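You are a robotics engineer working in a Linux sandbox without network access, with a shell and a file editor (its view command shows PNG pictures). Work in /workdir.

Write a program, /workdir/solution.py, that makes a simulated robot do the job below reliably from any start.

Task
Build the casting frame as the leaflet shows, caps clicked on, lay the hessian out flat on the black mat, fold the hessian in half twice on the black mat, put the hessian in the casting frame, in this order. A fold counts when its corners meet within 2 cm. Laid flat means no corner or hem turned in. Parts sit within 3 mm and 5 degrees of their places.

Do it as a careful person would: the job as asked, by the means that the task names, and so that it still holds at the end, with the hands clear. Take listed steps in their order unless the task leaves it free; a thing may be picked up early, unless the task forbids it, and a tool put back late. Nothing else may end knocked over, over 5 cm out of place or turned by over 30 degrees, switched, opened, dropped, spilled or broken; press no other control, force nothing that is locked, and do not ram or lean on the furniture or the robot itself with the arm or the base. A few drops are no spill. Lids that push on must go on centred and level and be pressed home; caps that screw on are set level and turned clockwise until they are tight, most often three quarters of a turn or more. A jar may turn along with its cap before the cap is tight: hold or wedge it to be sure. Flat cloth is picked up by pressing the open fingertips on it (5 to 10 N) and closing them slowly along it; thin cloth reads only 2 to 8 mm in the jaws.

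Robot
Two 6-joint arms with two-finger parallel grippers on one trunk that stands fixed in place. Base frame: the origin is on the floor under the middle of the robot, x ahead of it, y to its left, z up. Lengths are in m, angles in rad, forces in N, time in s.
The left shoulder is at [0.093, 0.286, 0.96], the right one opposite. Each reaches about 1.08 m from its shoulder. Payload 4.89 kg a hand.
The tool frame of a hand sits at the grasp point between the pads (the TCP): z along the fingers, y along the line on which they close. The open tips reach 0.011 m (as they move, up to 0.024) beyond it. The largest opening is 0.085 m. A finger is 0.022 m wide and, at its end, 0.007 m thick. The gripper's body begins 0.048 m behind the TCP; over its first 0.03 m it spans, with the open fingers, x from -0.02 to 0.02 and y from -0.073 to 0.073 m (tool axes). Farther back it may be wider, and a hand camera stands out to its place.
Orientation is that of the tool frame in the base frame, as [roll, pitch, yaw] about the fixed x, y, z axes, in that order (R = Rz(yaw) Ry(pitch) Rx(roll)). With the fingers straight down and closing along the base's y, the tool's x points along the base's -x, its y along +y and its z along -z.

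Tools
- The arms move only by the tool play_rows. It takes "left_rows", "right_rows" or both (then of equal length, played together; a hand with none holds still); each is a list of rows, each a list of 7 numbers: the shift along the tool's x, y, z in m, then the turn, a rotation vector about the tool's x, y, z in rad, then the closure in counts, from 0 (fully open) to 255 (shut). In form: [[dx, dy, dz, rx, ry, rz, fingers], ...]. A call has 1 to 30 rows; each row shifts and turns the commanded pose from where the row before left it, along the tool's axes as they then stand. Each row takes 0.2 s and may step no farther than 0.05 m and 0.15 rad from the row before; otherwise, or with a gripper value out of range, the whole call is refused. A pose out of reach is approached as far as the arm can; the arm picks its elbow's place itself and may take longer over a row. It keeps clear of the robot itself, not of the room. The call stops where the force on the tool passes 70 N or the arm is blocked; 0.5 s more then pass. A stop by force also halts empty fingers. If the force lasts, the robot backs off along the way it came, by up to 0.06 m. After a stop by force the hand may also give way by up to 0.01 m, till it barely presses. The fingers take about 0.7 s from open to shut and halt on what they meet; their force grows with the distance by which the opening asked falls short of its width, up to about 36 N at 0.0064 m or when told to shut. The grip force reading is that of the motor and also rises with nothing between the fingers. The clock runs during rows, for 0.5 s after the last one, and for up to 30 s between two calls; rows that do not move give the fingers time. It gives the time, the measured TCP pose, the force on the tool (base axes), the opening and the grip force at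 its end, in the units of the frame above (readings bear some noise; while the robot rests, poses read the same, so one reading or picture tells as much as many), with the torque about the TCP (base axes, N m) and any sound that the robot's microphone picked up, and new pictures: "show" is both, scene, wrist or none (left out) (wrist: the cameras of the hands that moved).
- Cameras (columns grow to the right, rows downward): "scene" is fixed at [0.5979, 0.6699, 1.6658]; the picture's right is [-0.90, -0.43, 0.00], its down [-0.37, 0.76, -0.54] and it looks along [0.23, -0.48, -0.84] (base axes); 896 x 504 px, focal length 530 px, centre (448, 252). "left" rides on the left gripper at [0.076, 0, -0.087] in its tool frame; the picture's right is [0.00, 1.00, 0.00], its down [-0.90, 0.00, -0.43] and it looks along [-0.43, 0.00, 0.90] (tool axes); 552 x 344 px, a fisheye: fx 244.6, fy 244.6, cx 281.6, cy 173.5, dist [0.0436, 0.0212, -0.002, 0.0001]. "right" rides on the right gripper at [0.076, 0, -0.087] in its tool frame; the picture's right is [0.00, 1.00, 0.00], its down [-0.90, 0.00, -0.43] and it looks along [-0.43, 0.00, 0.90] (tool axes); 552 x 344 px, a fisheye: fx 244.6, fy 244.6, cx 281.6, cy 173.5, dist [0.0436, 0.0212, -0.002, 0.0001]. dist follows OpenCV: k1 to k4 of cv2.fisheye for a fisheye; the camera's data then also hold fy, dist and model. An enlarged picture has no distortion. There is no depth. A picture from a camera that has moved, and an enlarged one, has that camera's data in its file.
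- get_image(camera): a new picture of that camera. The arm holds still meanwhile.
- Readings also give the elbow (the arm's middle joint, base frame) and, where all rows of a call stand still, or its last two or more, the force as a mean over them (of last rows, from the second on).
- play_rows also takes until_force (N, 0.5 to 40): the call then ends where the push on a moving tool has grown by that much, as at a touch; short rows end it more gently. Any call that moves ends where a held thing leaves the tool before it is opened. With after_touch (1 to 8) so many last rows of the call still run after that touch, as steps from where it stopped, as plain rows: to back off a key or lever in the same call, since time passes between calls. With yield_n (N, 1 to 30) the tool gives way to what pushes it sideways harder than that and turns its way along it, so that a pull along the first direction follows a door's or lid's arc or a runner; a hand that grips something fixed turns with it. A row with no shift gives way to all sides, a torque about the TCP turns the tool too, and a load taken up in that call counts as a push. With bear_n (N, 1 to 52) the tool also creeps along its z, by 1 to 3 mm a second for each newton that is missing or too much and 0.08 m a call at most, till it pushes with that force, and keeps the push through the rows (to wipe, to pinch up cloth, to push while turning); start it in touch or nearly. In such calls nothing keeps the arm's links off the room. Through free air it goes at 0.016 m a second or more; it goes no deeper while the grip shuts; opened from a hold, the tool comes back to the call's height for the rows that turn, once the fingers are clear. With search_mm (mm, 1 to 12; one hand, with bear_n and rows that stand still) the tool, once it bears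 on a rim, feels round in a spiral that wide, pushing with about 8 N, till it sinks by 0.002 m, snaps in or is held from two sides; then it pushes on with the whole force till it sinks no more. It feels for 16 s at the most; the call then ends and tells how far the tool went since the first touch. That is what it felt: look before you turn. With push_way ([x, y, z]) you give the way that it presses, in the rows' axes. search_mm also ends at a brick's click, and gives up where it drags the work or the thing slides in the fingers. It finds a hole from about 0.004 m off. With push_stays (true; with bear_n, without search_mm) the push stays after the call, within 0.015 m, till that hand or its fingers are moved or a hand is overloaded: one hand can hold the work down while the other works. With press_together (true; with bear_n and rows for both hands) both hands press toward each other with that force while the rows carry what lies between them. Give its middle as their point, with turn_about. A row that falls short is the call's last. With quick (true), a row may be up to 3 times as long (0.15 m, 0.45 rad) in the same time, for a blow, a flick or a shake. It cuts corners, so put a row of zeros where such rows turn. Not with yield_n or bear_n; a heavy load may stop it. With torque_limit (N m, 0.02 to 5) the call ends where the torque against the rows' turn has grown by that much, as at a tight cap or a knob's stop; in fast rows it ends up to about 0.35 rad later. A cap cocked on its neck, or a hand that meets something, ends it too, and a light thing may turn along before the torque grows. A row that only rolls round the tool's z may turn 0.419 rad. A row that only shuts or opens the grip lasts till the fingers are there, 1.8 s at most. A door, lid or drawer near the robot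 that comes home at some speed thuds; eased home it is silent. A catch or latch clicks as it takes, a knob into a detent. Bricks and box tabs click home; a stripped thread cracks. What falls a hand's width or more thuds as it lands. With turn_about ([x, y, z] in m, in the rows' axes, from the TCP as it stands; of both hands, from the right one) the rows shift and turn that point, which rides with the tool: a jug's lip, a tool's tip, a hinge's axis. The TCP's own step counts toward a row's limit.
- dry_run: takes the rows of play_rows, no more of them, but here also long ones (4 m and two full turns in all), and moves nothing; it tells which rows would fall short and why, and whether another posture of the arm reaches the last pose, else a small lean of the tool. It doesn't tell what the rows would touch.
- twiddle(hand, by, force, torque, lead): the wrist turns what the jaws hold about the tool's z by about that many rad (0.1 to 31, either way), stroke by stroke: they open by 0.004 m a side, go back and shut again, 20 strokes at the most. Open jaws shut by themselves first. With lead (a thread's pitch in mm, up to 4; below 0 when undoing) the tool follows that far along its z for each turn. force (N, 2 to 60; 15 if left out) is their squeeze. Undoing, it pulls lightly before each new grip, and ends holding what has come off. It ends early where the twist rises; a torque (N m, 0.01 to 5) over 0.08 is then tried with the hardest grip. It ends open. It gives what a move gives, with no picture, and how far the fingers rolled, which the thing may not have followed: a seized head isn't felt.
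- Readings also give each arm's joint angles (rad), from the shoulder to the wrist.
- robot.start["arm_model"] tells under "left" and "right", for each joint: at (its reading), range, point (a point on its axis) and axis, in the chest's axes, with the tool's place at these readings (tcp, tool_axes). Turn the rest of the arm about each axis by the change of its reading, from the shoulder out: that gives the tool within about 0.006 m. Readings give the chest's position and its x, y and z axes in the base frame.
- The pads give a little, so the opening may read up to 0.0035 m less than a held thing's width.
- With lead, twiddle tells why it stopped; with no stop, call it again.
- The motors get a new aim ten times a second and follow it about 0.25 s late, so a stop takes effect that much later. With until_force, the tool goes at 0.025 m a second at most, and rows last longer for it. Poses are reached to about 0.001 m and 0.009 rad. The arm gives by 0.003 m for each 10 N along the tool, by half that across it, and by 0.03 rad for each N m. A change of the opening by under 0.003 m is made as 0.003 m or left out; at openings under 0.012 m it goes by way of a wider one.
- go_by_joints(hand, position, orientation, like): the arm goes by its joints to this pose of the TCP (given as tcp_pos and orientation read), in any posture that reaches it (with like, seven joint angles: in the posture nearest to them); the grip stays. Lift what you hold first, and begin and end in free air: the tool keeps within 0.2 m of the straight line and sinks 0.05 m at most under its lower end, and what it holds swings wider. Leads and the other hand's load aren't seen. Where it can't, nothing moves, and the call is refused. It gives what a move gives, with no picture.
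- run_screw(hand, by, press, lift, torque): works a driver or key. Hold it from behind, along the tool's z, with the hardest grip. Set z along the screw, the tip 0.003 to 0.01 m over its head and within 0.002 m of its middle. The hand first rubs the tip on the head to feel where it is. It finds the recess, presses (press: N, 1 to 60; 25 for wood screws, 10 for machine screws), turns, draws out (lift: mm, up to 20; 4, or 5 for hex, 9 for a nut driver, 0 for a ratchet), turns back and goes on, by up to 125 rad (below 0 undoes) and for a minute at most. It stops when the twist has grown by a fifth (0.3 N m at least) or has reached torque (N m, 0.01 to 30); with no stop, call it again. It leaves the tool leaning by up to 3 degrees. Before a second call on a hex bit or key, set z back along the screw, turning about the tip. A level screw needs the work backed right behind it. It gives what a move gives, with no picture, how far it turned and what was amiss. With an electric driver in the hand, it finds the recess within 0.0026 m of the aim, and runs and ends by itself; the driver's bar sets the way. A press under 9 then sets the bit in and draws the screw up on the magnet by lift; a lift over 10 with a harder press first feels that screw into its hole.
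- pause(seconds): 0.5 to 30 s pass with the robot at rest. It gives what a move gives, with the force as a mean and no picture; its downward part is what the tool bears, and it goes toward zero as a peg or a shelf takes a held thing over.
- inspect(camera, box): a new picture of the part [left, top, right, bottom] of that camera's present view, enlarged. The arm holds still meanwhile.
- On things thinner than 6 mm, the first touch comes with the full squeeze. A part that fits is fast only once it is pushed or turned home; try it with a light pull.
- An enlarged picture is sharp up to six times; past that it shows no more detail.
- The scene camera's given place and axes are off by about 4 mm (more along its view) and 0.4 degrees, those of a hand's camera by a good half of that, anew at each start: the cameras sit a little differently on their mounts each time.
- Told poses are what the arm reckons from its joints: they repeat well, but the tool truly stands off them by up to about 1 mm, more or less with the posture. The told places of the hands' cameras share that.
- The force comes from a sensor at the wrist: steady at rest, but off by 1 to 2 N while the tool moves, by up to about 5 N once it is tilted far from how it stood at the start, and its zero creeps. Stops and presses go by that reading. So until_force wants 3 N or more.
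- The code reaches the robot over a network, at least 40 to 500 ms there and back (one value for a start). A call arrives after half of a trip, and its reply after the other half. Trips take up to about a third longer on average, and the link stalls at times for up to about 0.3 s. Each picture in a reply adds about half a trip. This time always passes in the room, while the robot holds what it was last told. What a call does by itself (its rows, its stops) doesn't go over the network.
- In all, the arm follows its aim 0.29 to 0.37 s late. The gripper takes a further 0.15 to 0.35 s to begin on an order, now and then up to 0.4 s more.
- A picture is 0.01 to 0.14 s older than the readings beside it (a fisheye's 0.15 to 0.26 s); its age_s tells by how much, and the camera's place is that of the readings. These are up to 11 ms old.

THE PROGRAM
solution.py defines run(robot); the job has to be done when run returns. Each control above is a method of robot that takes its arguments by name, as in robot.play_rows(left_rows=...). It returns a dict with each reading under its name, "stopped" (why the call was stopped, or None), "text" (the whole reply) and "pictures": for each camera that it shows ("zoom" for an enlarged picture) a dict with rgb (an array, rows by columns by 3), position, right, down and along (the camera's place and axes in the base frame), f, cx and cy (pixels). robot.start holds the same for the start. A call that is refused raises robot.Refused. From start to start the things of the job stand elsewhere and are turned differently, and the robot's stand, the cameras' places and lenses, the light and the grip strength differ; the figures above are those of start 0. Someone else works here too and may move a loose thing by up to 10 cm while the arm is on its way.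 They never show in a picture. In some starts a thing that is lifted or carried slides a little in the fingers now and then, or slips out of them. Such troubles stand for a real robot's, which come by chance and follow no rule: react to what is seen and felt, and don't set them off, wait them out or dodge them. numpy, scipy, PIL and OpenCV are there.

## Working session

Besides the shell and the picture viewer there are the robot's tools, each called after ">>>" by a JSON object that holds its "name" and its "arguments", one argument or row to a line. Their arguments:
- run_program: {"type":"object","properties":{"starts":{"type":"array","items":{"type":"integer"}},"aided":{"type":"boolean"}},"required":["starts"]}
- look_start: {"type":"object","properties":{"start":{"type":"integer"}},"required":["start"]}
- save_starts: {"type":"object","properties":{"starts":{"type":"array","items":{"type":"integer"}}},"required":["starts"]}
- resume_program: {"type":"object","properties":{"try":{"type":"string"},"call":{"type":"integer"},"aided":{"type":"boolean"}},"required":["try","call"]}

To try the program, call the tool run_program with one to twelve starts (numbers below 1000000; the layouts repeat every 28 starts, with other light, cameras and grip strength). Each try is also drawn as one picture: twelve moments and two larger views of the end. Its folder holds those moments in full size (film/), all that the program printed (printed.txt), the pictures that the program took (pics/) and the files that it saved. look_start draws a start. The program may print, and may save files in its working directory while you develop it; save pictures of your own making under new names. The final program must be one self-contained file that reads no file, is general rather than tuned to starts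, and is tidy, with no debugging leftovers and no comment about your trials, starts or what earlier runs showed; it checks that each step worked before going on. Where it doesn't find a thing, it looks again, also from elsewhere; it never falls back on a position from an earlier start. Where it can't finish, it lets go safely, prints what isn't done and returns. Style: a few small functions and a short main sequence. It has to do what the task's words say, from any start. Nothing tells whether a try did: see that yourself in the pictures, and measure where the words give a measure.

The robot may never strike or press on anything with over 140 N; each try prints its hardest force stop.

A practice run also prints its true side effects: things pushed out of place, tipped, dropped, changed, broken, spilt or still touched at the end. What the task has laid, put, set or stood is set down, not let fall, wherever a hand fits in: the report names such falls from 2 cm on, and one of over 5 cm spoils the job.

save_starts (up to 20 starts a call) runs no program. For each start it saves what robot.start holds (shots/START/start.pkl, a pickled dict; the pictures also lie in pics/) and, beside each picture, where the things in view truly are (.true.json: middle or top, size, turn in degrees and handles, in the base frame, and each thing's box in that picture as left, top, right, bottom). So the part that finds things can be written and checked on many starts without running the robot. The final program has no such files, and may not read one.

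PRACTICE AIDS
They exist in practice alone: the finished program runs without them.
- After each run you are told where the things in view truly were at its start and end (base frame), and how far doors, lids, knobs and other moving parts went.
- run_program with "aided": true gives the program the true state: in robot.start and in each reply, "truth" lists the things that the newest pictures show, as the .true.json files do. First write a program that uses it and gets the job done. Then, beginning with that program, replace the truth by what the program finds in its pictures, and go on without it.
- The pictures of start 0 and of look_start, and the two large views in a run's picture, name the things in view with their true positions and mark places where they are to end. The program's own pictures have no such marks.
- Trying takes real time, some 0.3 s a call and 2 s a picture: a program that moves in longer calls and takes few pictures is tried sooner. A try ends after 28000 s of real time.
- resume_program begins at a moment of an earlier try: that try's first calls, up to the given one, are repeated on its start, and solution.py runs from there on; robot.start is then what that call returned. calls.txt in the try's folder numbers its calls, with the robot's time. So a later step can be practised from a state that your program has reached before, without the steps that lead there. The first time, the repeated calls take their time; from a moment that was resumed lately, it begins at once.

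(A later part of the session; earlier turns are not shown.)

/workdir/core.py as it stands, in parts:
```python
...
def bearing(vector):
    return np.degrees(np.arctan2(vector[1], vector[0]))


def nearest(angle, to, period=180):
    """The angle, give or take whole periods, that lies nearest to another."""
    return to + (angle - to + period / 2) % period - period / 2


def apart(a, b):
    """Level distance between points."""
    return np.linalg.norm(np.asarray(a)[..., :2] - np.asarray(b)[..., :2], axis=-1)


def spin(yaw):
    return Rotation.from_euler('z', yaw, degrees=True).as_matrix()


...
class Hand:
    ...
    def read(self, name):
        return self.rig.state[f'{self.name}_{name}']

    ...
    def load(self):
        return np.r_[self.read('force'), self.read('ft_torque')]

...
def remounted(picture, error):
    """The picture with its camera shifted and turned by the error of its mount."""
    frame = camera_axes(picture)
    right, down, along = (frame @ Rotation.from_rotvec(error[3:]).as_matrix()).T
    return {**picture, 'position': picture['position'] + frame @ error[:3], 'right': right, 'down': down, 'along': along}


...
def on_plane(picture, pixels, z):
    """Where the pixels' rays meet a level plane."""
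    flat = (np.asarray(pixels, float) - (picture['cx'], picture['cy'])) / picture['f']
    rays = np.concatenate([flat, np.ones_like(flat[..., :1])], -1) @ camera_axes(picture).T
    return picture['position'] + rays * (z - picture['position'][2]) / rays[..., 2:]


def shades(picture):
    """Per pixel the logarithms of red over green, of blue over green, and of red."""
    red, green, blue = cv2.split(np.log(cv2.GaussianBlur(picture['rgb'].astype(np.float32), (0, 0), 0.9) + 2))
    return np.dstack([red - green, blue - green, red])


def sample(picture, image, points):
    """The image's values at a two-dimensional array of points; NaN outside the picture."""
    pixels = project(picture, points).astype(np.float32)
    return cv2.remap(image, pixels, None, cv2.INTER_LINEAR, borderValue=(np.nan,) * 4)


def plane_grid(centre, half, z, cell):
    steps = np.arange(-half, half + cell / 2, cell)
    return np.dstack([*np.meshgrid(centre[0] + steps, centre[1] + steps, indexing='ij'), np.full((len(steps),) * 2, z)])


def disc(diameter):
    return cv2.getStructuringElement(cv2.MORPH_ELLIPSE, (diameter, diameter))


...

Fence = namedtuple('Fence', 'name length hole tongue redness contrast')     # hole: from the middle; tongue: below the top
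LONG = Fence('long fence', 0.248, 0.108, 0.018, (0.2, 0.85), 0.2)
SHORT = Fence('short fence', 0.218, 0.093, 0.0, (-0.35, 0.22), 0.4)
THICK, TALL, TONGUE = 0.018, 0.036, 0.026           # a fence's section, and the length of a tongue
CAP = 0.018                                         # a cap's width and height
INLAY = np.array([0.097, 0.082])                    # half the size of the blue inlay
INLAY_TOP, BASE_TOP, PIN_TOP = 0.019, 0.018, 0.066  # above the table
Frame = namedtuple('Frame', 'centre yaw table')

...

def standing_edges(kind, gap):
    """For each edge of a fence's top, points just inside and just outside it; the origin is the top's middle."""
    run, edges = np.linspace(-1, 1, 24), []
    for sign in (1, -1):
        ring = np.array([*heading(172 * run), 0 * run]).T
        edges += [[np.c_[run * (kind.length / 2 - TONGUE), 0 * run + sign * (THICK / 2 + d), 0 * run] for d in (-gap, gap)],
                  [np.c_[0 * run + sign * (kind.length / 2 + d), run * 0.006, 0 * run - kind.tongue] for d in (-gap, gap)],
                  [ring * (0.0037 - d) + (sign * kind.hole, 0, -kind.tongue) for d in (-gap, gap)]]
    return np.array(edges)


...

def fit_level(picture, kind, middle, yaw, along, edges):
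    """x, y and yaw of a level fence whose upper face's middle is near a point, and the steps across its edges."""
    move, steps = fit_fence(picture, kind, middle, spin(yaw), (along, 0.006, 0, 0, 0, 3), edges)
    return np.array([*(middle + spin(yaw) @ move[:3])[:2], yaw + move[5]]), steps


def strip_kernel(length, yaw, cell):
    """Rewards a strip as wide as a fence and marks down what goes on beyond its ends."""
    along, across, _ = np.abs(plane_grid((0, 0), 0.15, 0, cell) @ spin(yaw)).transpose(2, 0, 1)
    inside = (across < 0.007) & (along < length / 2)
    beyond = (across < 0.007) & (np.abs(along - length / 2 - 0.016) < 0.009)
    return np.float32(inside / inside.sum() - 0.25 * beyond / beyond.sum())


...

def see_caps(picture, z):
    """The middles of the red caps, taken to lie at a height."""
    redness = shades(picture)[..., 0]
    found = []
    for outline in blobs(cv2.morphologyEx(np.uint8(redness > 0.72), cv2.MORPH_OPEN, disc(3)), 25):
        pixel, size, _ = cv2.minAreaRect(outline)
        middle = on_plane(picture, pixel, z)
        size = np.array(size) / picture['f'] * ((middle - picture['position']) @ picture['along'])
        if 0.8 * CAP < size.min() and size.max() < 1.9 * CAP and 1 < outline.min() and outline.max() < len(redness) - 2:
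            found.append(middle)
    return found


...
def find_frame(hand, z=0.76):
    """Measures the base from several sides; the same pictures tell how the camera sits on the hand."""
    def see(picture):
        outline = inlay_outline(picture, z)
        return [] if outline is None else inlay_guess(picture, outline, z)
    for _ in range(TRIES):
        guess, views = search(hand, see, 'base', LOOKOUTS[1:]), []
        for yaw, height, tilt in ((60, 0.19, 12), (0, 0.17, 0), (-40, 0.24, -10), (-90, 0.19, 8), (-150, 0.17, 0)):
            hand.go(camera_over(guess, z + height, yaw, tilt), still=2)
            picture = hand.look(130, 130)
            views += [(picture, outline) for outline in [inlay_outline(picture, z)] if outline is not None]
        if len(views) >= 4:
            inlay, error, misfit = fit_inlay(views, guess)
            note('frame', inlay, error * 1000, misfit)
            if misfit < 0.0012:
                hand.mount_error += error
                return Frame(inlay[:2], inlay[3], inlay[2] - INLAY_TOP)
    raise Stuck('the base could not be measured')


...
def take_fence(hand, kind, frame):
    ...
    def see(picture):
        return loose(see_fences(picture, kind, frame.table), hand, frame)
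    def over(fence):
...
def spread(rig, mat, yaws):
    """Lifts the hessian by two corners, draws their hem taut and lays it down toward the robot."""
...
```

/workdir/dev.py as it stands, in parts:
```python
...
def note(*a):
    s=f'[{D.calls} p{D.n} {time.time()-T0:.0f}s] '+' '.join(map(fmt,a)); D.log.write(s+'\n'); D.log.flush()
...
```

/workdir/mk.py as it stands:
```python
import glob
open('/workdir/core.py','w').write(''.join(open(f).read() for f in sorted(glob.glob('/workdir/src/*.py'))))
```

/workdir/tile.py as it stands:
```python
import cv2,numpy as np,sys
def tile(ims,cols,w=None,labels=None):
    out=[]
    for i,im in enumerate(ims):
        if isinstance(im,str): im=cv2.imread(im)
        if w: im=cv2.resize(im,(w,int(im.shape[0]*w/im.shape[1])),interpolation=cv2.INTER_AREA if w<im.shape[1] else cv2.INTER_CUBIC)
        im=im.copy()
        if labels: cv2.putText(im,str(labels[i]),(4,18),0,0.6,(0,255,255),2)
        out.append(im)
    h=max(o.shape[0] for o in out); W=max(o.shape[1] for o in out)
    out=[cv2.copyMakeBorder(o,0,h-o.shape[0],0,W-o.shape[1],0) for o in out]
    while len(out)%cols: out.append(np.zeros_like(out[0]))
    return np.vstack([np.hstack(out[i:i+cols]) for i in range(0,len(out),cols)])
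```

View /workdir/v/a.jpg

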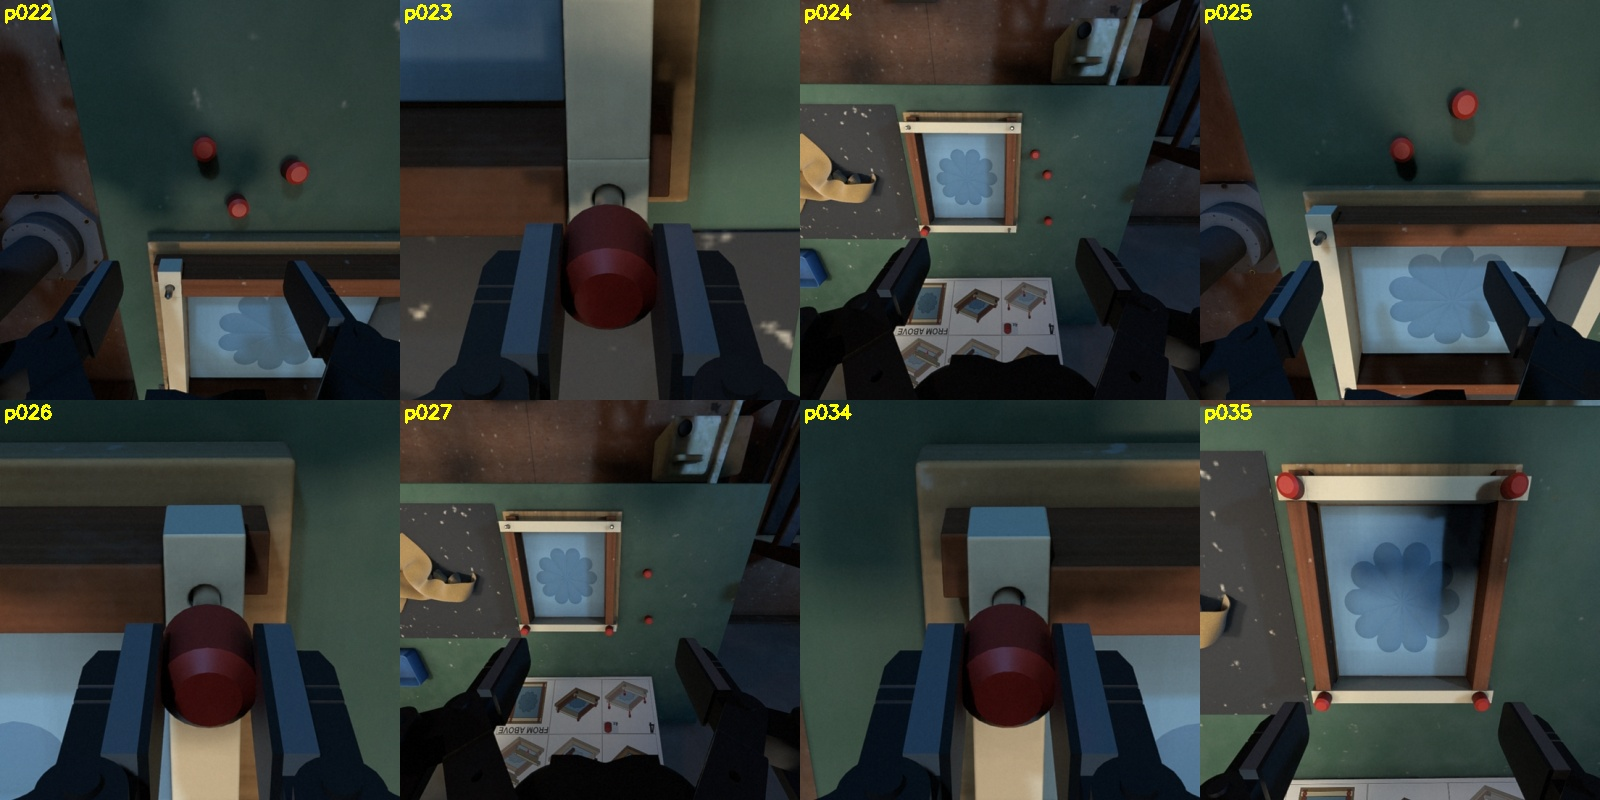

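```bash
cd /workdir && python3 - <<'E'
b=open('src/b_see.py').read()
b=b.replace('''Fence = namedtuple('Fence', 'name length hole tongue redness contrast')     # hole: from the middle; tongue: below the top
LONG = Fence('long fence', 0.248, 0.108, 0.018, (0.2, 0.85), 0.2)
SHORT = Fence('short fence', 0.218, 0.093, 0.0, (-0.35, 0.22), 0.4)
''','''# hole: from the middle; tongue: below the top; redness and darkest: against the base's wood; contrast: against the table
Fence = namedtuple('Fence', 'name length hole tongue redness darkest contrast')
LONG = Fence('long fence', 0.248, 0.108, 0.018, (0.13, 0.55), -2.5, 0.2)
SHORT = Fence('short fence', 0.218, 0.093, 0.0, (-0.42, -0.07), -0.5, 0.4)
''')
b=b.replace("Frame = namedtuple('Frame', 'centre yaw table')","Frame = namedtuple('Frame', 'centre yaw table wood')    # wood: the shades of the base's rim")
i=b.index('def strip_kernel'); j=b.index('def see_caps')
b=b[:i]+'''def strips(mask, grid, length, beyond, beside, least):
    """Middles and yaws of the mask's strips of a length; what goes on beyond or beside one counts against it."""
    def kernel(yaw):
        along, across, _ = np.abs(plane_grid((0, 0), 0.15, 0, grid[1, 0, 0] - grid[0, 0, 0]) @ spin(yaw)).transpose(2, 0, 1)
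        parts = ((1, (across < 0.007) & (along < length / 2)),
                 (-beyond, (across < 0.007) & (np.abs(along - length / 2 - 0.016) < 0.009)),
                 (-beside, (np.abs(across - 0.034) < 0.004) & (along < length / 2)))
        return np.float32(sum(weight * part / part.sum() for weight, part in parts))
    yaws = np.arange(-150, 30, 2.0)
    scores = np.array([cv2.filter2D(np.float32(mask), -1, kernel(yaw)) for yaw in yaws])
    while scores.max() > least:
        turn, row, column = np.unravel_index(scores.argmax(), scores.shape)
        note('strip', scores.max(), grid[row, column], yaws[turn]) if beside else 0
        along, across, _ = np.abs((grid - grid[row, column]) @ spin(yaws[turn])).transpose(2, 0, 1)
        scores[:, (along < 0.15) & (across < 0.017 + beside * 0.02)] = 0
        yield grid[row, column], yaws[turn]


def fence_shades(picture, frame, z):
    """A level grid of points in view, and their redness and light against the base's wood."""
    grid = plane_grid(on_plane(picture, (276, 250), z), 0.42, z, 0.002)
    redness, _, light = cv2.split(np.nan_to_num(sample(picture, shades(picture), grid) - frame.wood, nan=-5))
    return grid, redness, light


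def see_fences(picture, kind, frame):
    """x, y and yaw of the fences of a kind that stand on the table."""
    grid, redness, light = fence_shades(picture, frame, frame.table + TALL)
    ridge = cv2.morphologyEx(light, cv2.MORPH_TOPHAT, disc(15)) > kind.contrast
    found = []
    for middle, yaw in strips(ridge & (redness > kind.redness[0]) & (redness < kind.redness[1]), grid, kind.length, 0.25, 0, 0.55):
        fence, steps = fit_level(picture, kind, middle, yaw, (0.022, 0.006, 3), standing_edges)
        sides, ends, holes = steps[..., 2]
        if min(sides.min(), ends.max(), holes.max()) > 0.22:
            found.append(fence)
    return found


def see_strays(picture, kind, frame):
    """x, y and yaw of what has the colour and the length of a kind of fence, however it lies."""
    grid, redness, light = fence_shades(picture, frame, frame.table + (THICK + TALL) / 2)
    mask = (redness > kind.redness[0]) & (redness < kind.redness[1]) & (light > kind.darkest)
    found = []
    for middle, yaw in strips(mask, grid, kind.length - 0.01, 0.6, 0.5, 0.58):
        along, across, _ = np.abs((grid - middle) @ spin(yaw)).transpose(2, 0, 1)
        dx, dy, x, y = cv2.fitLine(np.float32(grid[mask & (along < 0.085) & (across < 0.028)][:, :2]), cv2.DIST_L2, 0, 0.001, 0.001).ravel()
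        found.append(np.array([x, y, nearest(bearing((dx, dy)), yaw)], float))
    return found


def on_its_side(picture, kind, stray, table):
    """x, y and yaw of a stray fence if it lies flat on its side, or None."""
    def plainness(fit):
        sides, ends, shoulders = fit[1][..., 2]
        return min(sides.max(), *ends, *shoulders)
    best = max((fit_level(picture, kind, np.r_[stray[:2], table + THICK], stray[2] + turn, (0.015, 0.012, 5), fallen_edges)
                for turn in (0, 180)), key=plainness)
    note('on its side', best[0], best[1][..., 2].ravel())
    return best[0] if plainness(best) > 0.25 else None


'''+b[j:]
b=b.replace('''def fit_level(picture, kind, middle, yaw, along, edges):''','''def fit_level(picture, kind, middle, yaw, spread, edges):''').replace("(along, 0.006, 0, 0, 0, 3), edges)","(*spread[:2], 0, 0, 0, spread[2]), edges)")
open('src/b_see.py','w').write(b)

c=open('src/c_frame.py').read()
c=c.replace('''                return Frame(inlay[:2], inlay[3], inlay[2] - INLAY_TOP)''','''                return Frame(inlay[:2], inlay[3], inlay[2] - INLAY_TOP, rim_shades([picture for picture, _ in views], inlay))''')
c=c.replace("see_fences(picture, kind, frame.table)","see_fences(picture, kind, frame)")
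open('src/c_frame.py','w').write(c)
b=open('src/b_see.py').read()
b=b.replace('''def standing_edges''','''def rim_shades(pictures, inlay):
    """The shades of the bare wood round the inlay."""
    rim = [[(side * (INLAY[0] + 0.012), y, 0) for y in np.linspace(-0.06, 0.06, 9)] for side in (1, -1)]
    points = inlay[:3] + np.array(rim) @ spin(inlay[3]).T
    return np.nanmedian([sample(picture, shades(picture), points) for picture in pictures], (0, 1, 2))


def standing_edges''')
open('src/b_see.py','w').write(b)
E
python3 mk.py; cat > t_stray.py <<'E'
import core,pickle,sys,time,glob
from core import *
np.set_printoptions(precision=3,suppress=True,linewidth=200)
out=[]
core.note=lambda *a: out.append(a)
def P(f):
    p=pickle.load(open(f'runs/{f}.pkl','rb')); return remounted(p,p['err'])
def FR(d):
    w=rim_shades([P(f'{d}/p00{i}') for i in range(2,7)],np.array([0.77,0.305,0.759,0])); return Frame(np.array([0.77,0.305]),0,0.74,w)
if __name__=='__main__':
  for f,kind in [('076_start58/p014',LONG),('080_start59/p017',LONG),('080_start66/p017',LONG),('076_start66/p018',SHORT),('076_start66/p024',SHORT),('080_start64/p045',SHORT),('080_start64/p046',SHORT),('080_start65/p023',SHORT),('080_start65/p062',SHORT),('080_start66/p017',SHORT)]:
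    p=P(f); F=FR(f.split('/')[0]); t=time.time(); out.clear()
    s=see_strays(p,kind,F); print(f,kind.name,round(time.time()-t,1),F.wood,[(t['centre'][:2],t['yaw'],t['tilt']) for t in p['truth'] if t['name']==kind.name])
    for o,a in zip(list(out),s):
        r=on_its_side(p,kind,a,0.74); print('   %.2f'%o[1],a,r is not None,*out[-1][1:])
E
python3 t_stray.py
```

```text
076_start58/p014 long fence 0.8 [ 0.259 -0.296  4.854] [([0.771, 0.211], 0.0, 0), ([1.051, 0.329], -90.0, 90)]
   1.00 [  1.038   0.325 -90.   ] True [ 1.048  0.328 89.344] [0.538 0.074 0.328 0.397 0.292 0.353]
   0.93 [ 0.777  0.208 -0.215] False [0.777 0.205 0.06 ] [-0.425  0.414  0.311  0.     0.004  0.008]
080_start59/p017 long fence 0.8 [ 0.24  -0.346  5.121] [([0.921, 0.297], -90.0, 59), ([0.771, 0.212], 0.0, 0)]
   0.99 [  0.915   0.294 -90.414] False [  0.918   0.297 -89.789] [ 0.179 -0.404  0.373  0.226  0.204  0.124]
   0.71 [ 0.808  0.21  -0.15 ] False [0.814 0.205 0.384] [ 0.046  0.268  0.237  0.016 -0.161  0.012]
080_start66/p017 long fence 0.7 [ 0.221 -0.294  4.869] [([0.771, 0.212], 0.0, 0), ([1.049, 0.279], -96.0, 38)]
   1.00 [  1.043   0.278 -96.15 ] False [ 1.044  0.28  84.288] [0.476 0.031 0.24  0.281 0.063 0.262]
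   0.93 [ 0.779  0.211 -0.212] False [  0.78    0.207 179.977] [ 0.42  -0.241  0.     0.364 -0.004  0.198]
076_start66/p018 short fence 0.9 [ 0.221 -0.296  4.868] [([0.962, 0.065], -87.0, 94), ([1.031, 0.02], -89.0, 0)]
   0.82 [ 1.316  0.356 16.14 ] False [ 1.317  0.361 10.881] [ 0.704  0.035 -0.003 -0.299  0.001  0.005]
   0.80 [  1.028   0.019 -90.675] False [  1.036   0.021 -89.325] [ 0.723  0.113  0.091  0.568 -0.004  0.171]
   0.80 [  1.198  -0.13  -24.491] False [  1.206  -0.132 -19.197] [0.347 0.185 0.277 0.06  0.365 0.004]
   0.79 [  0.956   0.067 -87.676] True [ 0.963  0.066 92.562] [0.533 0.75  0.853 0.665 0.777 0.48 ]
   0.72 [  1.074   0.22  -81.846] False [ 1.072  0.218 93.846] [0.579 0.027 0.691 0.051 0.015 0.021]
   0.69 [   1.283    0.292 -121.063] False [   1.302    0.291 -122.612] [ 0.185 -0.005  0.162  0.305  0.029  0.018]
   0.68 [  1.091   0.062 -33.944] False [  1.106   0.052 144.712] [0.066 0.057 0.393 0.474 0.26  0.652]
   0.67 [ 1.245  0.014 -6.12 ] False [ 1.254  0.01  -4.   ] [0.024 0.845 0.08  0.056 0.073 0.004]
   0.64 [  1.354  -0.019 -18.522] False [  1.334  -0.017 -24.833] [ 0.034  1.122 -0.06  -0.001  0.002 -0.061]
   0.63 [  1.355   0.138 -72.699] False [ 1.361  0.148 96.752] [0.004 0.033 0.052 0.041 0.156 0.277]
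   0.61 [  1.086  -0.067 -35.267] False [  1.11   -0.088 151.6  ] [ 0.402  0.188  0.114 -0.001  0.297  0.001]
   0.61 [  1.205   0.302 -14.776] False [  1.21    0.309 -16.561] [ 0.099  0.02   0.362  0.185 -0.001  0.208]
   0.61 [  1.326   0.118 -39.85 ] False [  1.295   0.118 -46.224] [ 0.016 -0.027 -0.061 -0.071  0.138  0.143]
   0.60 [  1.256  -0.159 -30.357] False [  1.265  -0.161 -37.905] [1.356 0.163 0.034 0.059 0.008 0.135]
   0.60 [   1.06     0.141 -116.449] False [ 1.059  0.15  70.776] [0.139 0.038 0.021 0.095 0.178 0.041]
   0.58 [  1.262   0.082 -70.655] False [  1.268   0.068 111.679] [0.035 0.035 0.107 0.578 0.01  0.591]
076_start66/p024 short fence 0.9 [ 0.221 -0.296  4.868] [([0.962, 0.065], -87.0, 94), ([0.662, 0.305], -90.0, 0)]
   0.81 [  1.204  -0.134 -24.433] False [  1.208  -0.132 -19.615] [ 0.343  0.193  0.253  0.059  0.378 -0.002]
   0.80 [ 1.318  0.356 15.741] False [  1.328   0.363 191.801] [0.04  0.696 0.026 0.005 0.275 0.002]
   0.72 [  0.972   0.037 -67.957] False [  0.967   0.04  103.826] [0.238 0.13  0.771 0.02  0.079 0.593]
   0.71 [  1.074   0.221 -81.848] False [ 1.072  0.218 93.914] [ 0.579  0.031  0.669  0.047 -0.004  0.008]
   0.69 [   1.285    0.292 -120.191] False [ 1.307  0.302 60.391] [0.021 0.25  0.284 0.037 0.148 0.035]
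   0.68 [  1.144   0.037 -19.831] False [  1.141   0.028 -13.888] [ 0.063  0.472  0.279 -0.02   0.003  0.516]
   0.66 [  1.346  -0.017 -20.34 ] False [  1.332  -0.016 -25.382] [ 0.036  1.061 -0.057 -0.002 -0.002 -0.041]
   0.63 [  1.355   0.137 -72.67 ] False [ 1.359  0.147 97.278] [0.005 0.034 0.059 0.052 0.128 0.29 ]
   0.62 [  1.255   0.024 -17.725] False [  1.261   0.015 157.18 ] [0.607 0.011 0.102 0.022 0.165 0.006]
   0.61 [  1.195   0.296 -17.191] False [  1.208   0.308 -16.954] [0.092 0.019 0.343 0.201 0.001 0.195]
   0.61 [  1.07    0.13  -84.246] False [  1.077   0.132 -88.526] [0.059 0.522 0.032 0.088 0.067 0.041]
   0.60 [  0.958   0.022 -96.245] True [ 0.963  0.066 92.446] [0.525 0.706 0.858 0.605 0.83  0.43 ]
   0.60 [  1.326   0.116 -39.754] False [  1.321   0.109 -49.921] [ 0.017 -0.109  0.048  0.097  0.018 -0.03 ]
   0.59 [  1.263  -0.163 -31.131] False [  1.267  -0.16  -37.284] [1.268 0.158 0.05  0.064 0.009 0.13 ]
080_start64/p045 short fence 1.0 [ 0.243 -0.378  5.046] [([1.056, 0.29], -94.0, 90), ([0.662, 0.305], -90.0, 0)]
   0.92 [  1.134  -0.048 -27.704] False [  1.119  -0.039 -24.223] [ 0.24   0.558  0.13  -0.013  0.434  0.535]
   0.77 [  1.045   0.289 -93.061] True [  1.052   0.291 -93.556] [0.244 0.639 0.72  0.73  0.641 0.58 ]
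   0.71 [  1.07    0.173 -67.257] False [  1.083   0.153 124.169] [0.108 0.18  0.268 0.217 0.251 0.147]
   0.69 [   1.304    0.367 -121.352] False [ 1.297  0.374 58.773] [ 0.026 -0.008  0.22   0.113  0.265  0.012]
   0.67 [ 1.354  0.438 19.457] False [ 1.376  0.444 13.37 ] [ 0.566  0.068  0.002  0.272 -0.003  0.009]
   0.66 [   1.07     0.305 -115.393] False [ 1.058  0.29  73.561] [0.134 0.102 0.426 0.734 0.249 0.066]
   0.66 [  1.12    0.321 -29.354] False [  1.135   0.329 -31.458] [0.027 0.005 0.06  0.445 0.009 0.543]
   0.66 [  1.303   0.021 -17.071] False [ 1.292  0.02  -9.554] [-0.052  0.466 -0.069  0.135  0.048  0.316]
   0.64 [  1.354   0.219 -75.457] False [  1.382   0.194 103.121] [ 0.026 -0.     0.161  0.168  0.005  0.103]
   0.62 [  1.33    0.19  -40.971] False [  1.338   0.185 139.696] [ 0.063 -0.013  0.162 -0.037  0.027 -0.024]
   0.62 [  1.06    0.079 -93.089] False [ 1.069  0.077 83.125] [ 0.341  0.098 -0.025  0.557  0.023  0.026]
   0.61 [  1.223   0.082 -50.957] False [  1.232   0.075 -46.402] [0.004 0.1   0.22  0.164 0.141 0.151]
   0.60 [1.272 0.41  9.104] False [1.269 0.422 6.062] [ 0.31  -0.118  0.255  0.041 -0.006  0.032]
   0.60 [  1.227   0.374 -10.313] False [  1.227   0.381 -11.771] [ 0.097  0.02   0.331  0.157 -0.001  0.136]
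   0.58 [ 1.28   0.06  16.847] False [  1.27    0.051 200.706] [0.094 0.022 0.249 0.2   0.256 0.124]
080_start64/p046 short fence 0.9 [ 0.243 -0.378  5.046] [([1.056, 0.29], -94.0, 90), ([0.662, 0.305], -90.0, 0)]
   0.75 [  1.08    0.192 -89.035] False [  1.085   0.196 -94.293] [0.063 0.435 0.134 0.15  0.    0.117]
   0.74 [  1.053   0.291 -92.749] True [  1.054   0.292 -93.546] [0.654 1.353 0.918 1.364 1.144 1.605]
   0.70 [ 1.132  0.366 10.717] False [  1.123   0.372 183.208] [-0.003  1.256 -0.041  0.005  1.318  0.574]
   0.68 [ 1.34   0.377 -2.577] False [1.323 0.383 3.573] [ 1.396 -0.115 -0.001 -0.752 -0.002  0.007]
   0.68 [  1.476  -0.019 -26.836] False [  1.462  -0.018 -16.088] [0.02  0.139 0.056 0.216 0.089 0.509]
   0.66 [  1.459   0.01  -60.745] False [  1.478  -0.015 115.83 ] [0.106 0.061 0.057 0.167 0.001 0.171]
   0.65 [  1.383   0.084 -69.371] False [  1.391   0.07  106.843] [0.128 0.036 0.085 0.514 0.004 0.241]
   0.64 [  1.245   0.062 -77.414] False [  1.245   0.073 -74.377] [ 0.444  0.002 -0.033  0.091  0.182  0.146]
   0.61 [  1.204   0.005 -22.241] False [  1.196   0.001 159.07 ] [0.027 0.033 0.21  0.386 0.191 0.082]
   0.61 [ 1.263  0.149 10.241] False [  1.269   0.136 189.855] [ 0.069  0.006  0.678  0.347 -0.006  0.007]
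   0.61 [  1.336   0.127 -24.087] False [  1.341   0.113 159.827] [ 0.222  0.016  0.132  0.097  0.012 -0.001]
   0.60 [  1.218   0.036 -41.273] False [  1.225   0.023 -34.777] [ 0.098 -0.024  0.323  0.044  0.271  0.301]
   0.59 [   1.159    0.285 -101.463] False [ 1.14   0.286 81.498] [-0.06  -0.05   1.792  0.176  0.002  0.361]
   0.59 [  1.308   0.356 -19.159] False [  1.318   0.369 -16.738] [0.089 0.25  0.507 0.23  0.003 0.201]
   0.58 [  1.213  -0.046 -38.255] False [  1.205  -0.056 146.895] [0.072 0.003 0.11  0.065 0.016 0.005]
080_start65/p023 short fence 0.9 [ 0.222 -0.366  5.037] [([0.661, 0.304], -90.0, 0), ([0.987, 0.268], -78.0, 90)]
   0.94 [  0.987   0.245 -76.332] True [  0.986   0.269 102.783] [0.678 0.633 0.782 0.589 0.783 0.587]
   0.81 [  1.173  -0.087 -25.811] False [  1.172  -0.084 -25.97 ] [ 0.461  0.614 -0.002  0.007  0.159  0.008]
   0.69 [   1.303    0.348 -121.307] False [ 1.325  0.357 59.519] [0.032 0.237 0.29  0.011 0.131 0.01 ]
   0.68 [  1.081   0.268 -87.103] False [ 1.08   0.267 88.103] [ 0.56   0.019  0.654  0.056  0.02  -0.019]
   0.67 [ 1.352  0.419 17.786] False [  1.351   0.418 193.249] [0.053 0.626 0.036 0.001 0.26  0.003]
   0.65 [  1.129   0.08  -29.338] False [  1.137   0.074 142.568] [0.105 0.06  0.37  0.441 0.023 0.402]
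   0.64 [   0.979   -0.028 -112.978] False [   0.991   -0.039 -116.055] [ 0.118  0.003  0.312 -0.025 -0.044  0.01 ]
   0.63 [  1.353   0.197 -75.943] False [  1.343   0.203 103.578] [ 0.002 -0.014  0.186  0.061 -0.005  0.268]
   0.63 [  1.33    0.17  -42.988] False [  1.326   0.172 -40.843] [-0.011  0.046 -0.004  0.12  -0.051  0.06 ]
   0.63 [ 1.148  0.364 18.685] False [  1.145   0.37  192.621] [-0.015  0.616 -0.021 -0.018  0.575  0.209]
   0.63 [  1.02   -0.017 -29.699] False [  1.034  -0.017 155.327] [ 0.23   0.06   0.151 -0.002  0.096  0.   ]
   0.62 [   1.006   -0.044 -143.992] False [ 1.014 -0.063 33.036] [0.016 0.106 0.118 0.31  0.102 0.13 ]
   0.61 [   0.976    0.102 -113.095] False [   0.982    0.109 -113.769] [ 0.043 -0.012 -0.265  0.26  -0.005  0.238]
   0.60 [  1.07    0.174 -89.712] False [ 1.075  0.18  87.238] [0.605 0.052 0.054 0.315 0.017 0.048]
   0.60 [  1.219   0.354 -12.937] False [  1.227   0.363 -12.618] [ 0.106  0.023  0.339  0.162 -0.003  0.141]
   0.60 [  1.224   0.07  -44.064] False [  1.242   0.065 -42.811] [0.009 0.11  0.219 0.112 0.148 0.124]
080_start65/p062 short fence 0.8 [ 0.222 -0.366  5.037] [([0.661, 0.304], -90.0, 0), ([0.946, 0.3], -86.0, 90)]
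   0.94 [  0.944   0.301 -86.215] True [ 0.945  0.301 93.923] [1.246 1.736 1.296 0.659 1.55  0.743]
   0.78 [  1.149   0.185 -38.626] False [  1.154   0.164 138.722] [1.166 0.043 0.016 1.253 0.003 0.245]
   0.74 [  1.181   0.198 -66.84 ] False [  1.198   0.19  -63.579] [ 0.057  0.055  1.036  0.06  -0.002  0.06 ]
   0.70 [   0.982    0.092 -104.923] False [ 0.952  0.083 70.91 ] [ 0.038 -0.015  0.021  1.268  0.013 -0.006]
   0.66 [  1.083   0.292 -90.419] False [ 1.084  0.29  87.029] [ 1.075  0.02  -0.003  0.195  1.393  0.427]
   0.62 [  1.066   0.105 -53.405] False [  1.073   0.099 119.896] [0.049 1.607 0.016 0.665 0.008 0.054]
   0.61 [  1.254  -0.059 -65.838] False [  1.263  -0.071 102.967] [1.226 0.172 0.028 0.    0.25  0.   ]
   0.60 [  1.074   0.055 -86.321] False [  1.071   0.039 -92.932] [0.078 0.791 0.048 0.492 1.247 0.444]
   0.59 [   1.006    0.046 -135.538] False [   1.016    0.028 -133.97 ] [0.156 0.027 0.085 1.821 0.883 0.096]
   0.58 [  0.966   0.119 -94.142] False [ 0.957  0.108 85.217] [ 0.047  0.013  0.048  0.191 -0.576 -0.23 ]
080_start66/p017 short fence 1.0 [ 0.221 -0.294  4.869] [([0.98, 0.02], -90.0, 0), ([1.03, 0.02], -90.0, 0)]
   0.87 [  0.975   0.018 -92.665] False [  0.982   0.001 -88.283] [0.665 0.162 0.682 0.187 0.176 0.001]
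   0.80 [ 1.314  0.355 15.699] False [ 1.316  0.36  10.781] [ 0.727  0.035  0.    -0.31  -0.003 -0.005]
   0.80 [  1.203  -0.132 -25.352] False [  1.221  -0.142 -26.169] [0.496 0.65  0.    0.005 0.205 0.005]
   0.74 [  1.039   0.022 -89.028] False [ 1.046  0.002 92.738] [ 0.386 -0.554 -0.072  0.437  0.016  0.226]
   0.69 [   1.284    0.292 -120.564] False [   1.301    0.291 -122.969] [ 0.182 -0.006  0.19   0.318  0.029  0.029]
   0.69 [  1.093   0.065 -37.793] False [  1.105   0.051 145.104] [0.07  0.052 0.368 0.458 0.36  0.619]
   0.68 [  1.079   0.136 -89.355] False [ 1.076  0.131 94.313] [ 0.419  0.038  0.063  0.268  0.016 -0.066]
   0.67 [ 1.251  0.012 -7.764] False [  1.23    0.012 175.076] [ 0.878  0.043 -0.002  0.078  0.05   0.002]
   0.65 [  1.352  -0.02  -19.172] False [  1.343  -0.022 -23.899] [ 0.031  1.181 -0.002 -0.003  0.001  0.073]
   0.63 [  1.352   0.138 -72.69 ] False [ 1.357  0.148 97.145] [0.004 0.033 0.064 0.051 0.145 0.262]
   0.63 [  1.324   0.118 -39.78 ] False [  1.319   0.109 -49.991] [ 0.018 -0.113  0.04   0.095  0.018 -0.025]
   0.63 [  1.197   0.299 -15.374] False [  1.21    0.308 -17.07 ] [ 0.106  0.017  0.362  0.184 -0.002  0.222]
   0.61 [  1.093  -0.067 -37.328] False [  1.099  -0.079 -29.834] [ 0.147  0.366  0.015 -0.554 -0.002  0.426]
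   0.60 [  1.234   0.039 -33.443] False [  1.254   0.036 -36.963] [0.035 0.205 0.227 0.134 0.004 0.169]
   0.59 [  1.271  -0.168 -31.457] False [  1.266  -0.161 -37.627] [1.388 0.165 0.036 0.059 0.009 0.131]
   0.59 [1.219 0.237 0.583] False [  1.236   0.248 185.073] [0.031 0.04  0.055 0.053 0.068 0.167]
   0.59 [  1.258   0.083 -70.566] False [  1.27    0.067 111.042] [0.041 0.034 0.107 0.591 0.014 0.563]
```

```bash
cd /workdir && cat > t_stray2.py <<'E'
from t_stray import *
from tile import tile
ims=[]
for f in ['076_start66/p024','080_start64/p045','080_start64/p046','080_start65/p023','080_start57/p007','080_start62/p007']:
    p=P(f); F=FR(f.split('/')[0]); s=shades(p)-F.wood
    r,b,l=cv2.split(s)
    m=(r>-0.42)&(r<-0.07)
    v=np.dstack([m&(l>0.0), m&(l>0)&(b-r<0.47), m&(l>-0.5)&(b-r<0.47)])*255
    ims+= [p['rgb'][...,::-1].copy(),np.uint8(v)]
cv2.imwrite('v/a.jpg',tile(ims,4,380,['']*12))
E
python3 t_stray2.py
```

```text
(no output)
```

View /workdir/v/a.jpg

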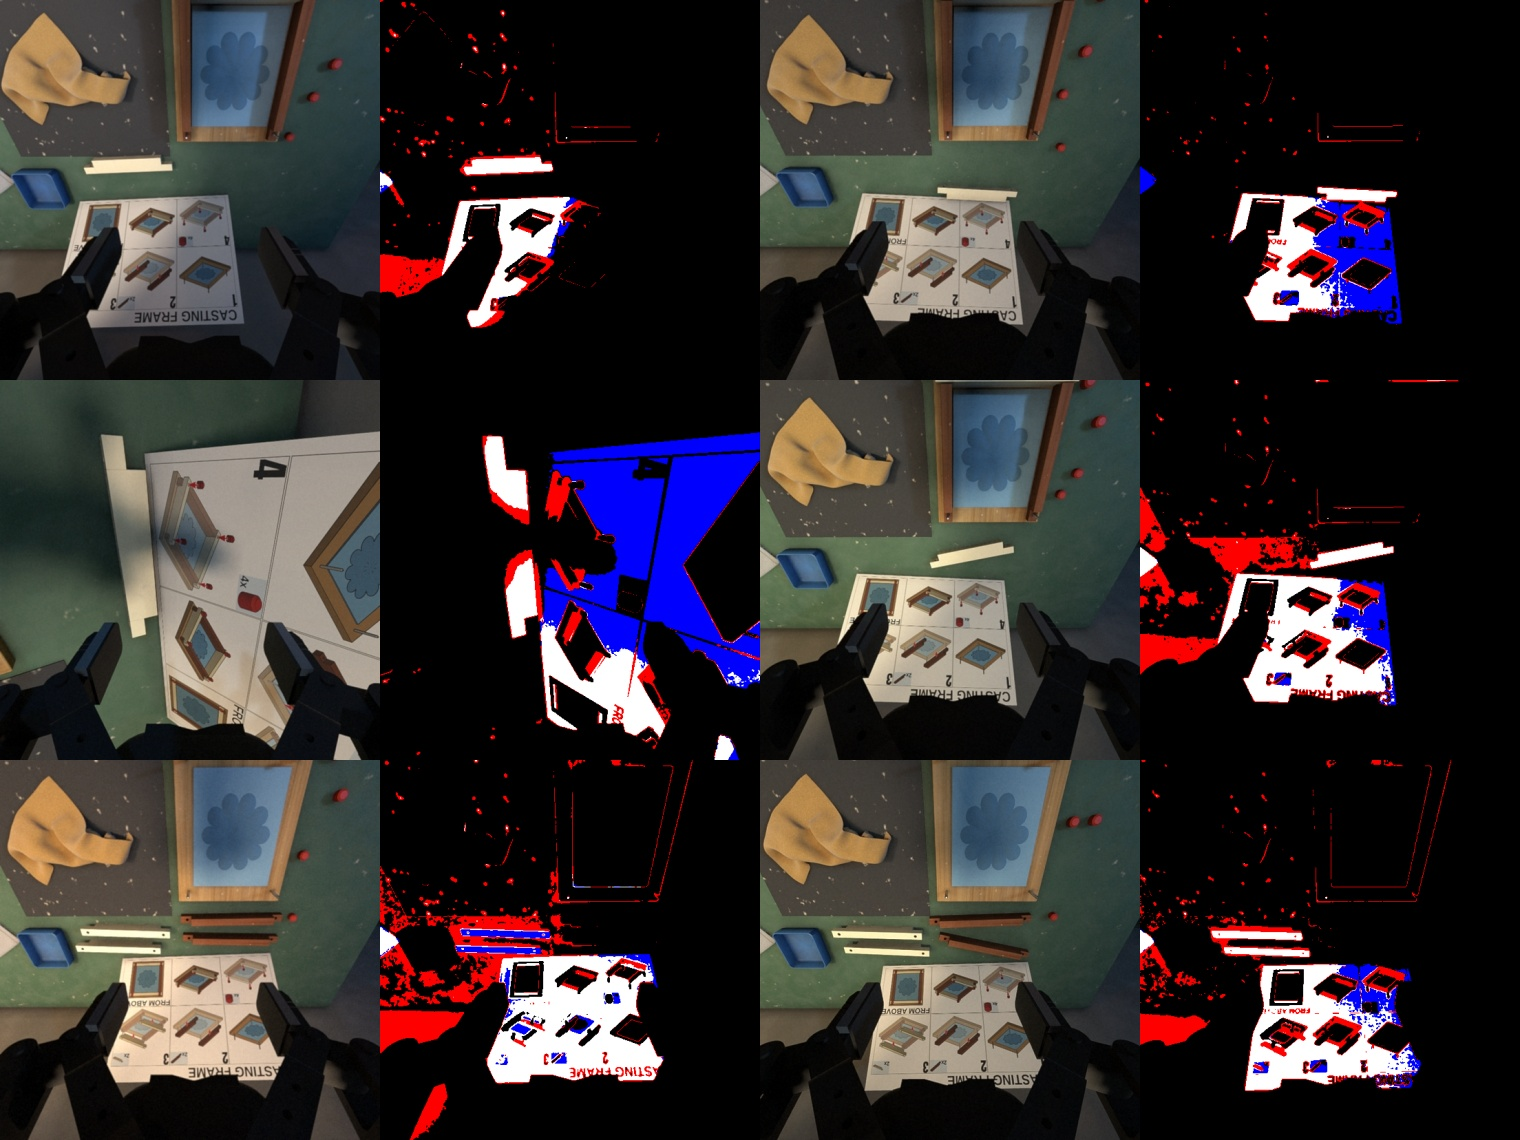

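```bash
cd /workdir && python3 - <<'E'
b=open('src/b_see.py').read()
b=b.replace("mask = (redness > kind.redness[0]) & (redness < kind.redness[1]) & (light > kind.darkest)","mask = (redness > kind.redness[0]) * (redness < kind.redness[1]) * np.clip(light - kind.darkest, 0, 1)")
b=b.replace("grid[mask & (along < 0.085)","grid[(mask > 0.7) & (along < 0.085)")
b=b.replace("(0.13, 0.55), -2.5, 0.2","(0.13, 0.55), -3, 0.2").replace("(-0.42, -0.07), -0.5, 0.4","(-0.36, -0.07), -0.75, 0.4")
open('src/b_see.py','w').write(b)
E
python3 mk.py; cat > t_stray3.py <<'E'
from t_stray import *
import os
T={LONG:[],SHORT:[]}; Fa={LONG:[],SHORT:[]}; miss=[]
for d in sorted(glob.glob('runs/080_*'))+['runs/076_start66','runs/076_start58']:
    d=d[5:]; F=FR(d); n=0
    for f in sorted(glob.glob(f'runs/{d}/p0*.pkl'))[6:]:
        p=P(f[5:-4])
        if apart(p['read']['left_tcp_pos'],(0.84,0.22))>0.01 or p['read']['left_tcp_pos'][2]<1.1: continue
        key=str([t['centre'] for t in p['truth'] if 'fence' in t['name']]); 
        if key==n: continue
        n=key
        for kind in (LONG,SHORT):
            out.clear(); s=see_strays(p,kind,F); tr=[t for t in p['truth'] if t['name']==kind.name]
            for o,a in zip(out,s):
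                if apart(a,(0.06,0.42))>1.1 or a[0]<0.59: continue
                m=[t for t in tr if apart(t['centre'],a)<0.045 and abs(nearest(t['yaw']-a[2],0))<8]
                if m: T[kind].append(o[1]); 
                if m and m[0]['tilt']>5: print('stray',f[5:-4],'%.2f'%o[1],a-(*m[0]['centre'][:2],nearest(m[0]['yaw'],a[2])))
                if not m: Fa[kind].append((round(float(o[1]),2),f[9:-4],np.round(a,2).tolist()))
            miss+=[(f[9:-4],t['centre']) for t in tr if t['centre'][0]>0.9 and all(apart(t['centre'],a)>0.045 for a in s)]
for k in T: print(k.name,len(T[k]),np.percentile(T[k],[0,5,25,50]),len(Fa[k]),sorted(Fa[k],reverse=True)[:5])
print(miss[:6])
E
python3 t_stray3.py
```

```text
stray 080_start59/p009 1.00 [-0.006 -0.003  0.   ]
stray 080_start59/p012 0.99 [-0.006 -0.005 -0.054]
stray 080_start64/p035 0.83 [-0.01  -0.001  0.623]
stray 080_start64/p037 0.83 [-0.01  -0.002  0.254]
stray 080_start64/p040 0.84 [-0.01  -0.001  0.647]
stray 080_start64/p047 0.99 [-0.007 -0.001  0.591]Traceback (most recent call last):
  File "/workdir/t_stray3.py", line 7, in <module>
    p=P(f[5:-4])
  File "/workdir/t_stray.py", line 7, in P
    p=pickle.load(open(f'runs/{f}.pkl','rb')); return remounted(p,p['err'])
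                                                      ~~~~~~~~~^^^^^^^^^^^^
  File "/workdir/core.py", line 208, in remounted
    right, down, along = (frame @ Rotation.from_rotvec(error[3:]).as_matrix()).T
                                                       ~~~~~^^^^
TypeError: 'NoneType' object is not subscriptable
```

```bash
cd /workdir && sed -i "s/return remounted(p,p\['err'\])/return p if p['err'] is None else remounted(p,p['err'])/" t_stray.py && python3 t_stray3.py | tail -14
```

```text
stray 080_start64/p035 0.83 [-0.01  -0.001  0.623]
stray 080_start64/p037 0.83 [-0.01  -0.002  0.254]
stray 080_start64/p040 0.84 [-0.01  -0.001  0.647]
stray 080_start64/p047 0.99 [-0.007 -0.001  0.591]
stray 080_start65/p018 0.99 [-0.006 -0.002  0.955]
stray 080_start65/p025 0.99 [-0.006 -0.003  0.198]
stray 080_start66/p012 1.00 [-0.006 -0.002 -0.173]
stray 076_start66/p018 0.97 [-0.004  0.002 -0.463]
stray 076_start66/p020 0.97 [-0.004  0.002 -0.468]
stray 076_start66/p024 0.97 [-0.004  0.002 -0.572]
stray 076_start58/p014 1.00 [-0.013 -0.004  0.   ]
long fence 158 [0.704 0.92  0.938 0.953] 0 []
short fence 127 [0.585 0.684 0.742 0.844] 90 [(0.71, 'start66/p020', [1.08, 0.14, -87.4]), (0.71, 'start64/p035', [1.07, 0.17, -67.97]), (0.71, 'start61/p018', [1.07, 0.22, -94.38]), (0.7, 'start66/p024', [1.08, 0.14, -87.16]), (0.7, 'start64/p040', [1.07, 0.17, -67.69])]
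[]
```

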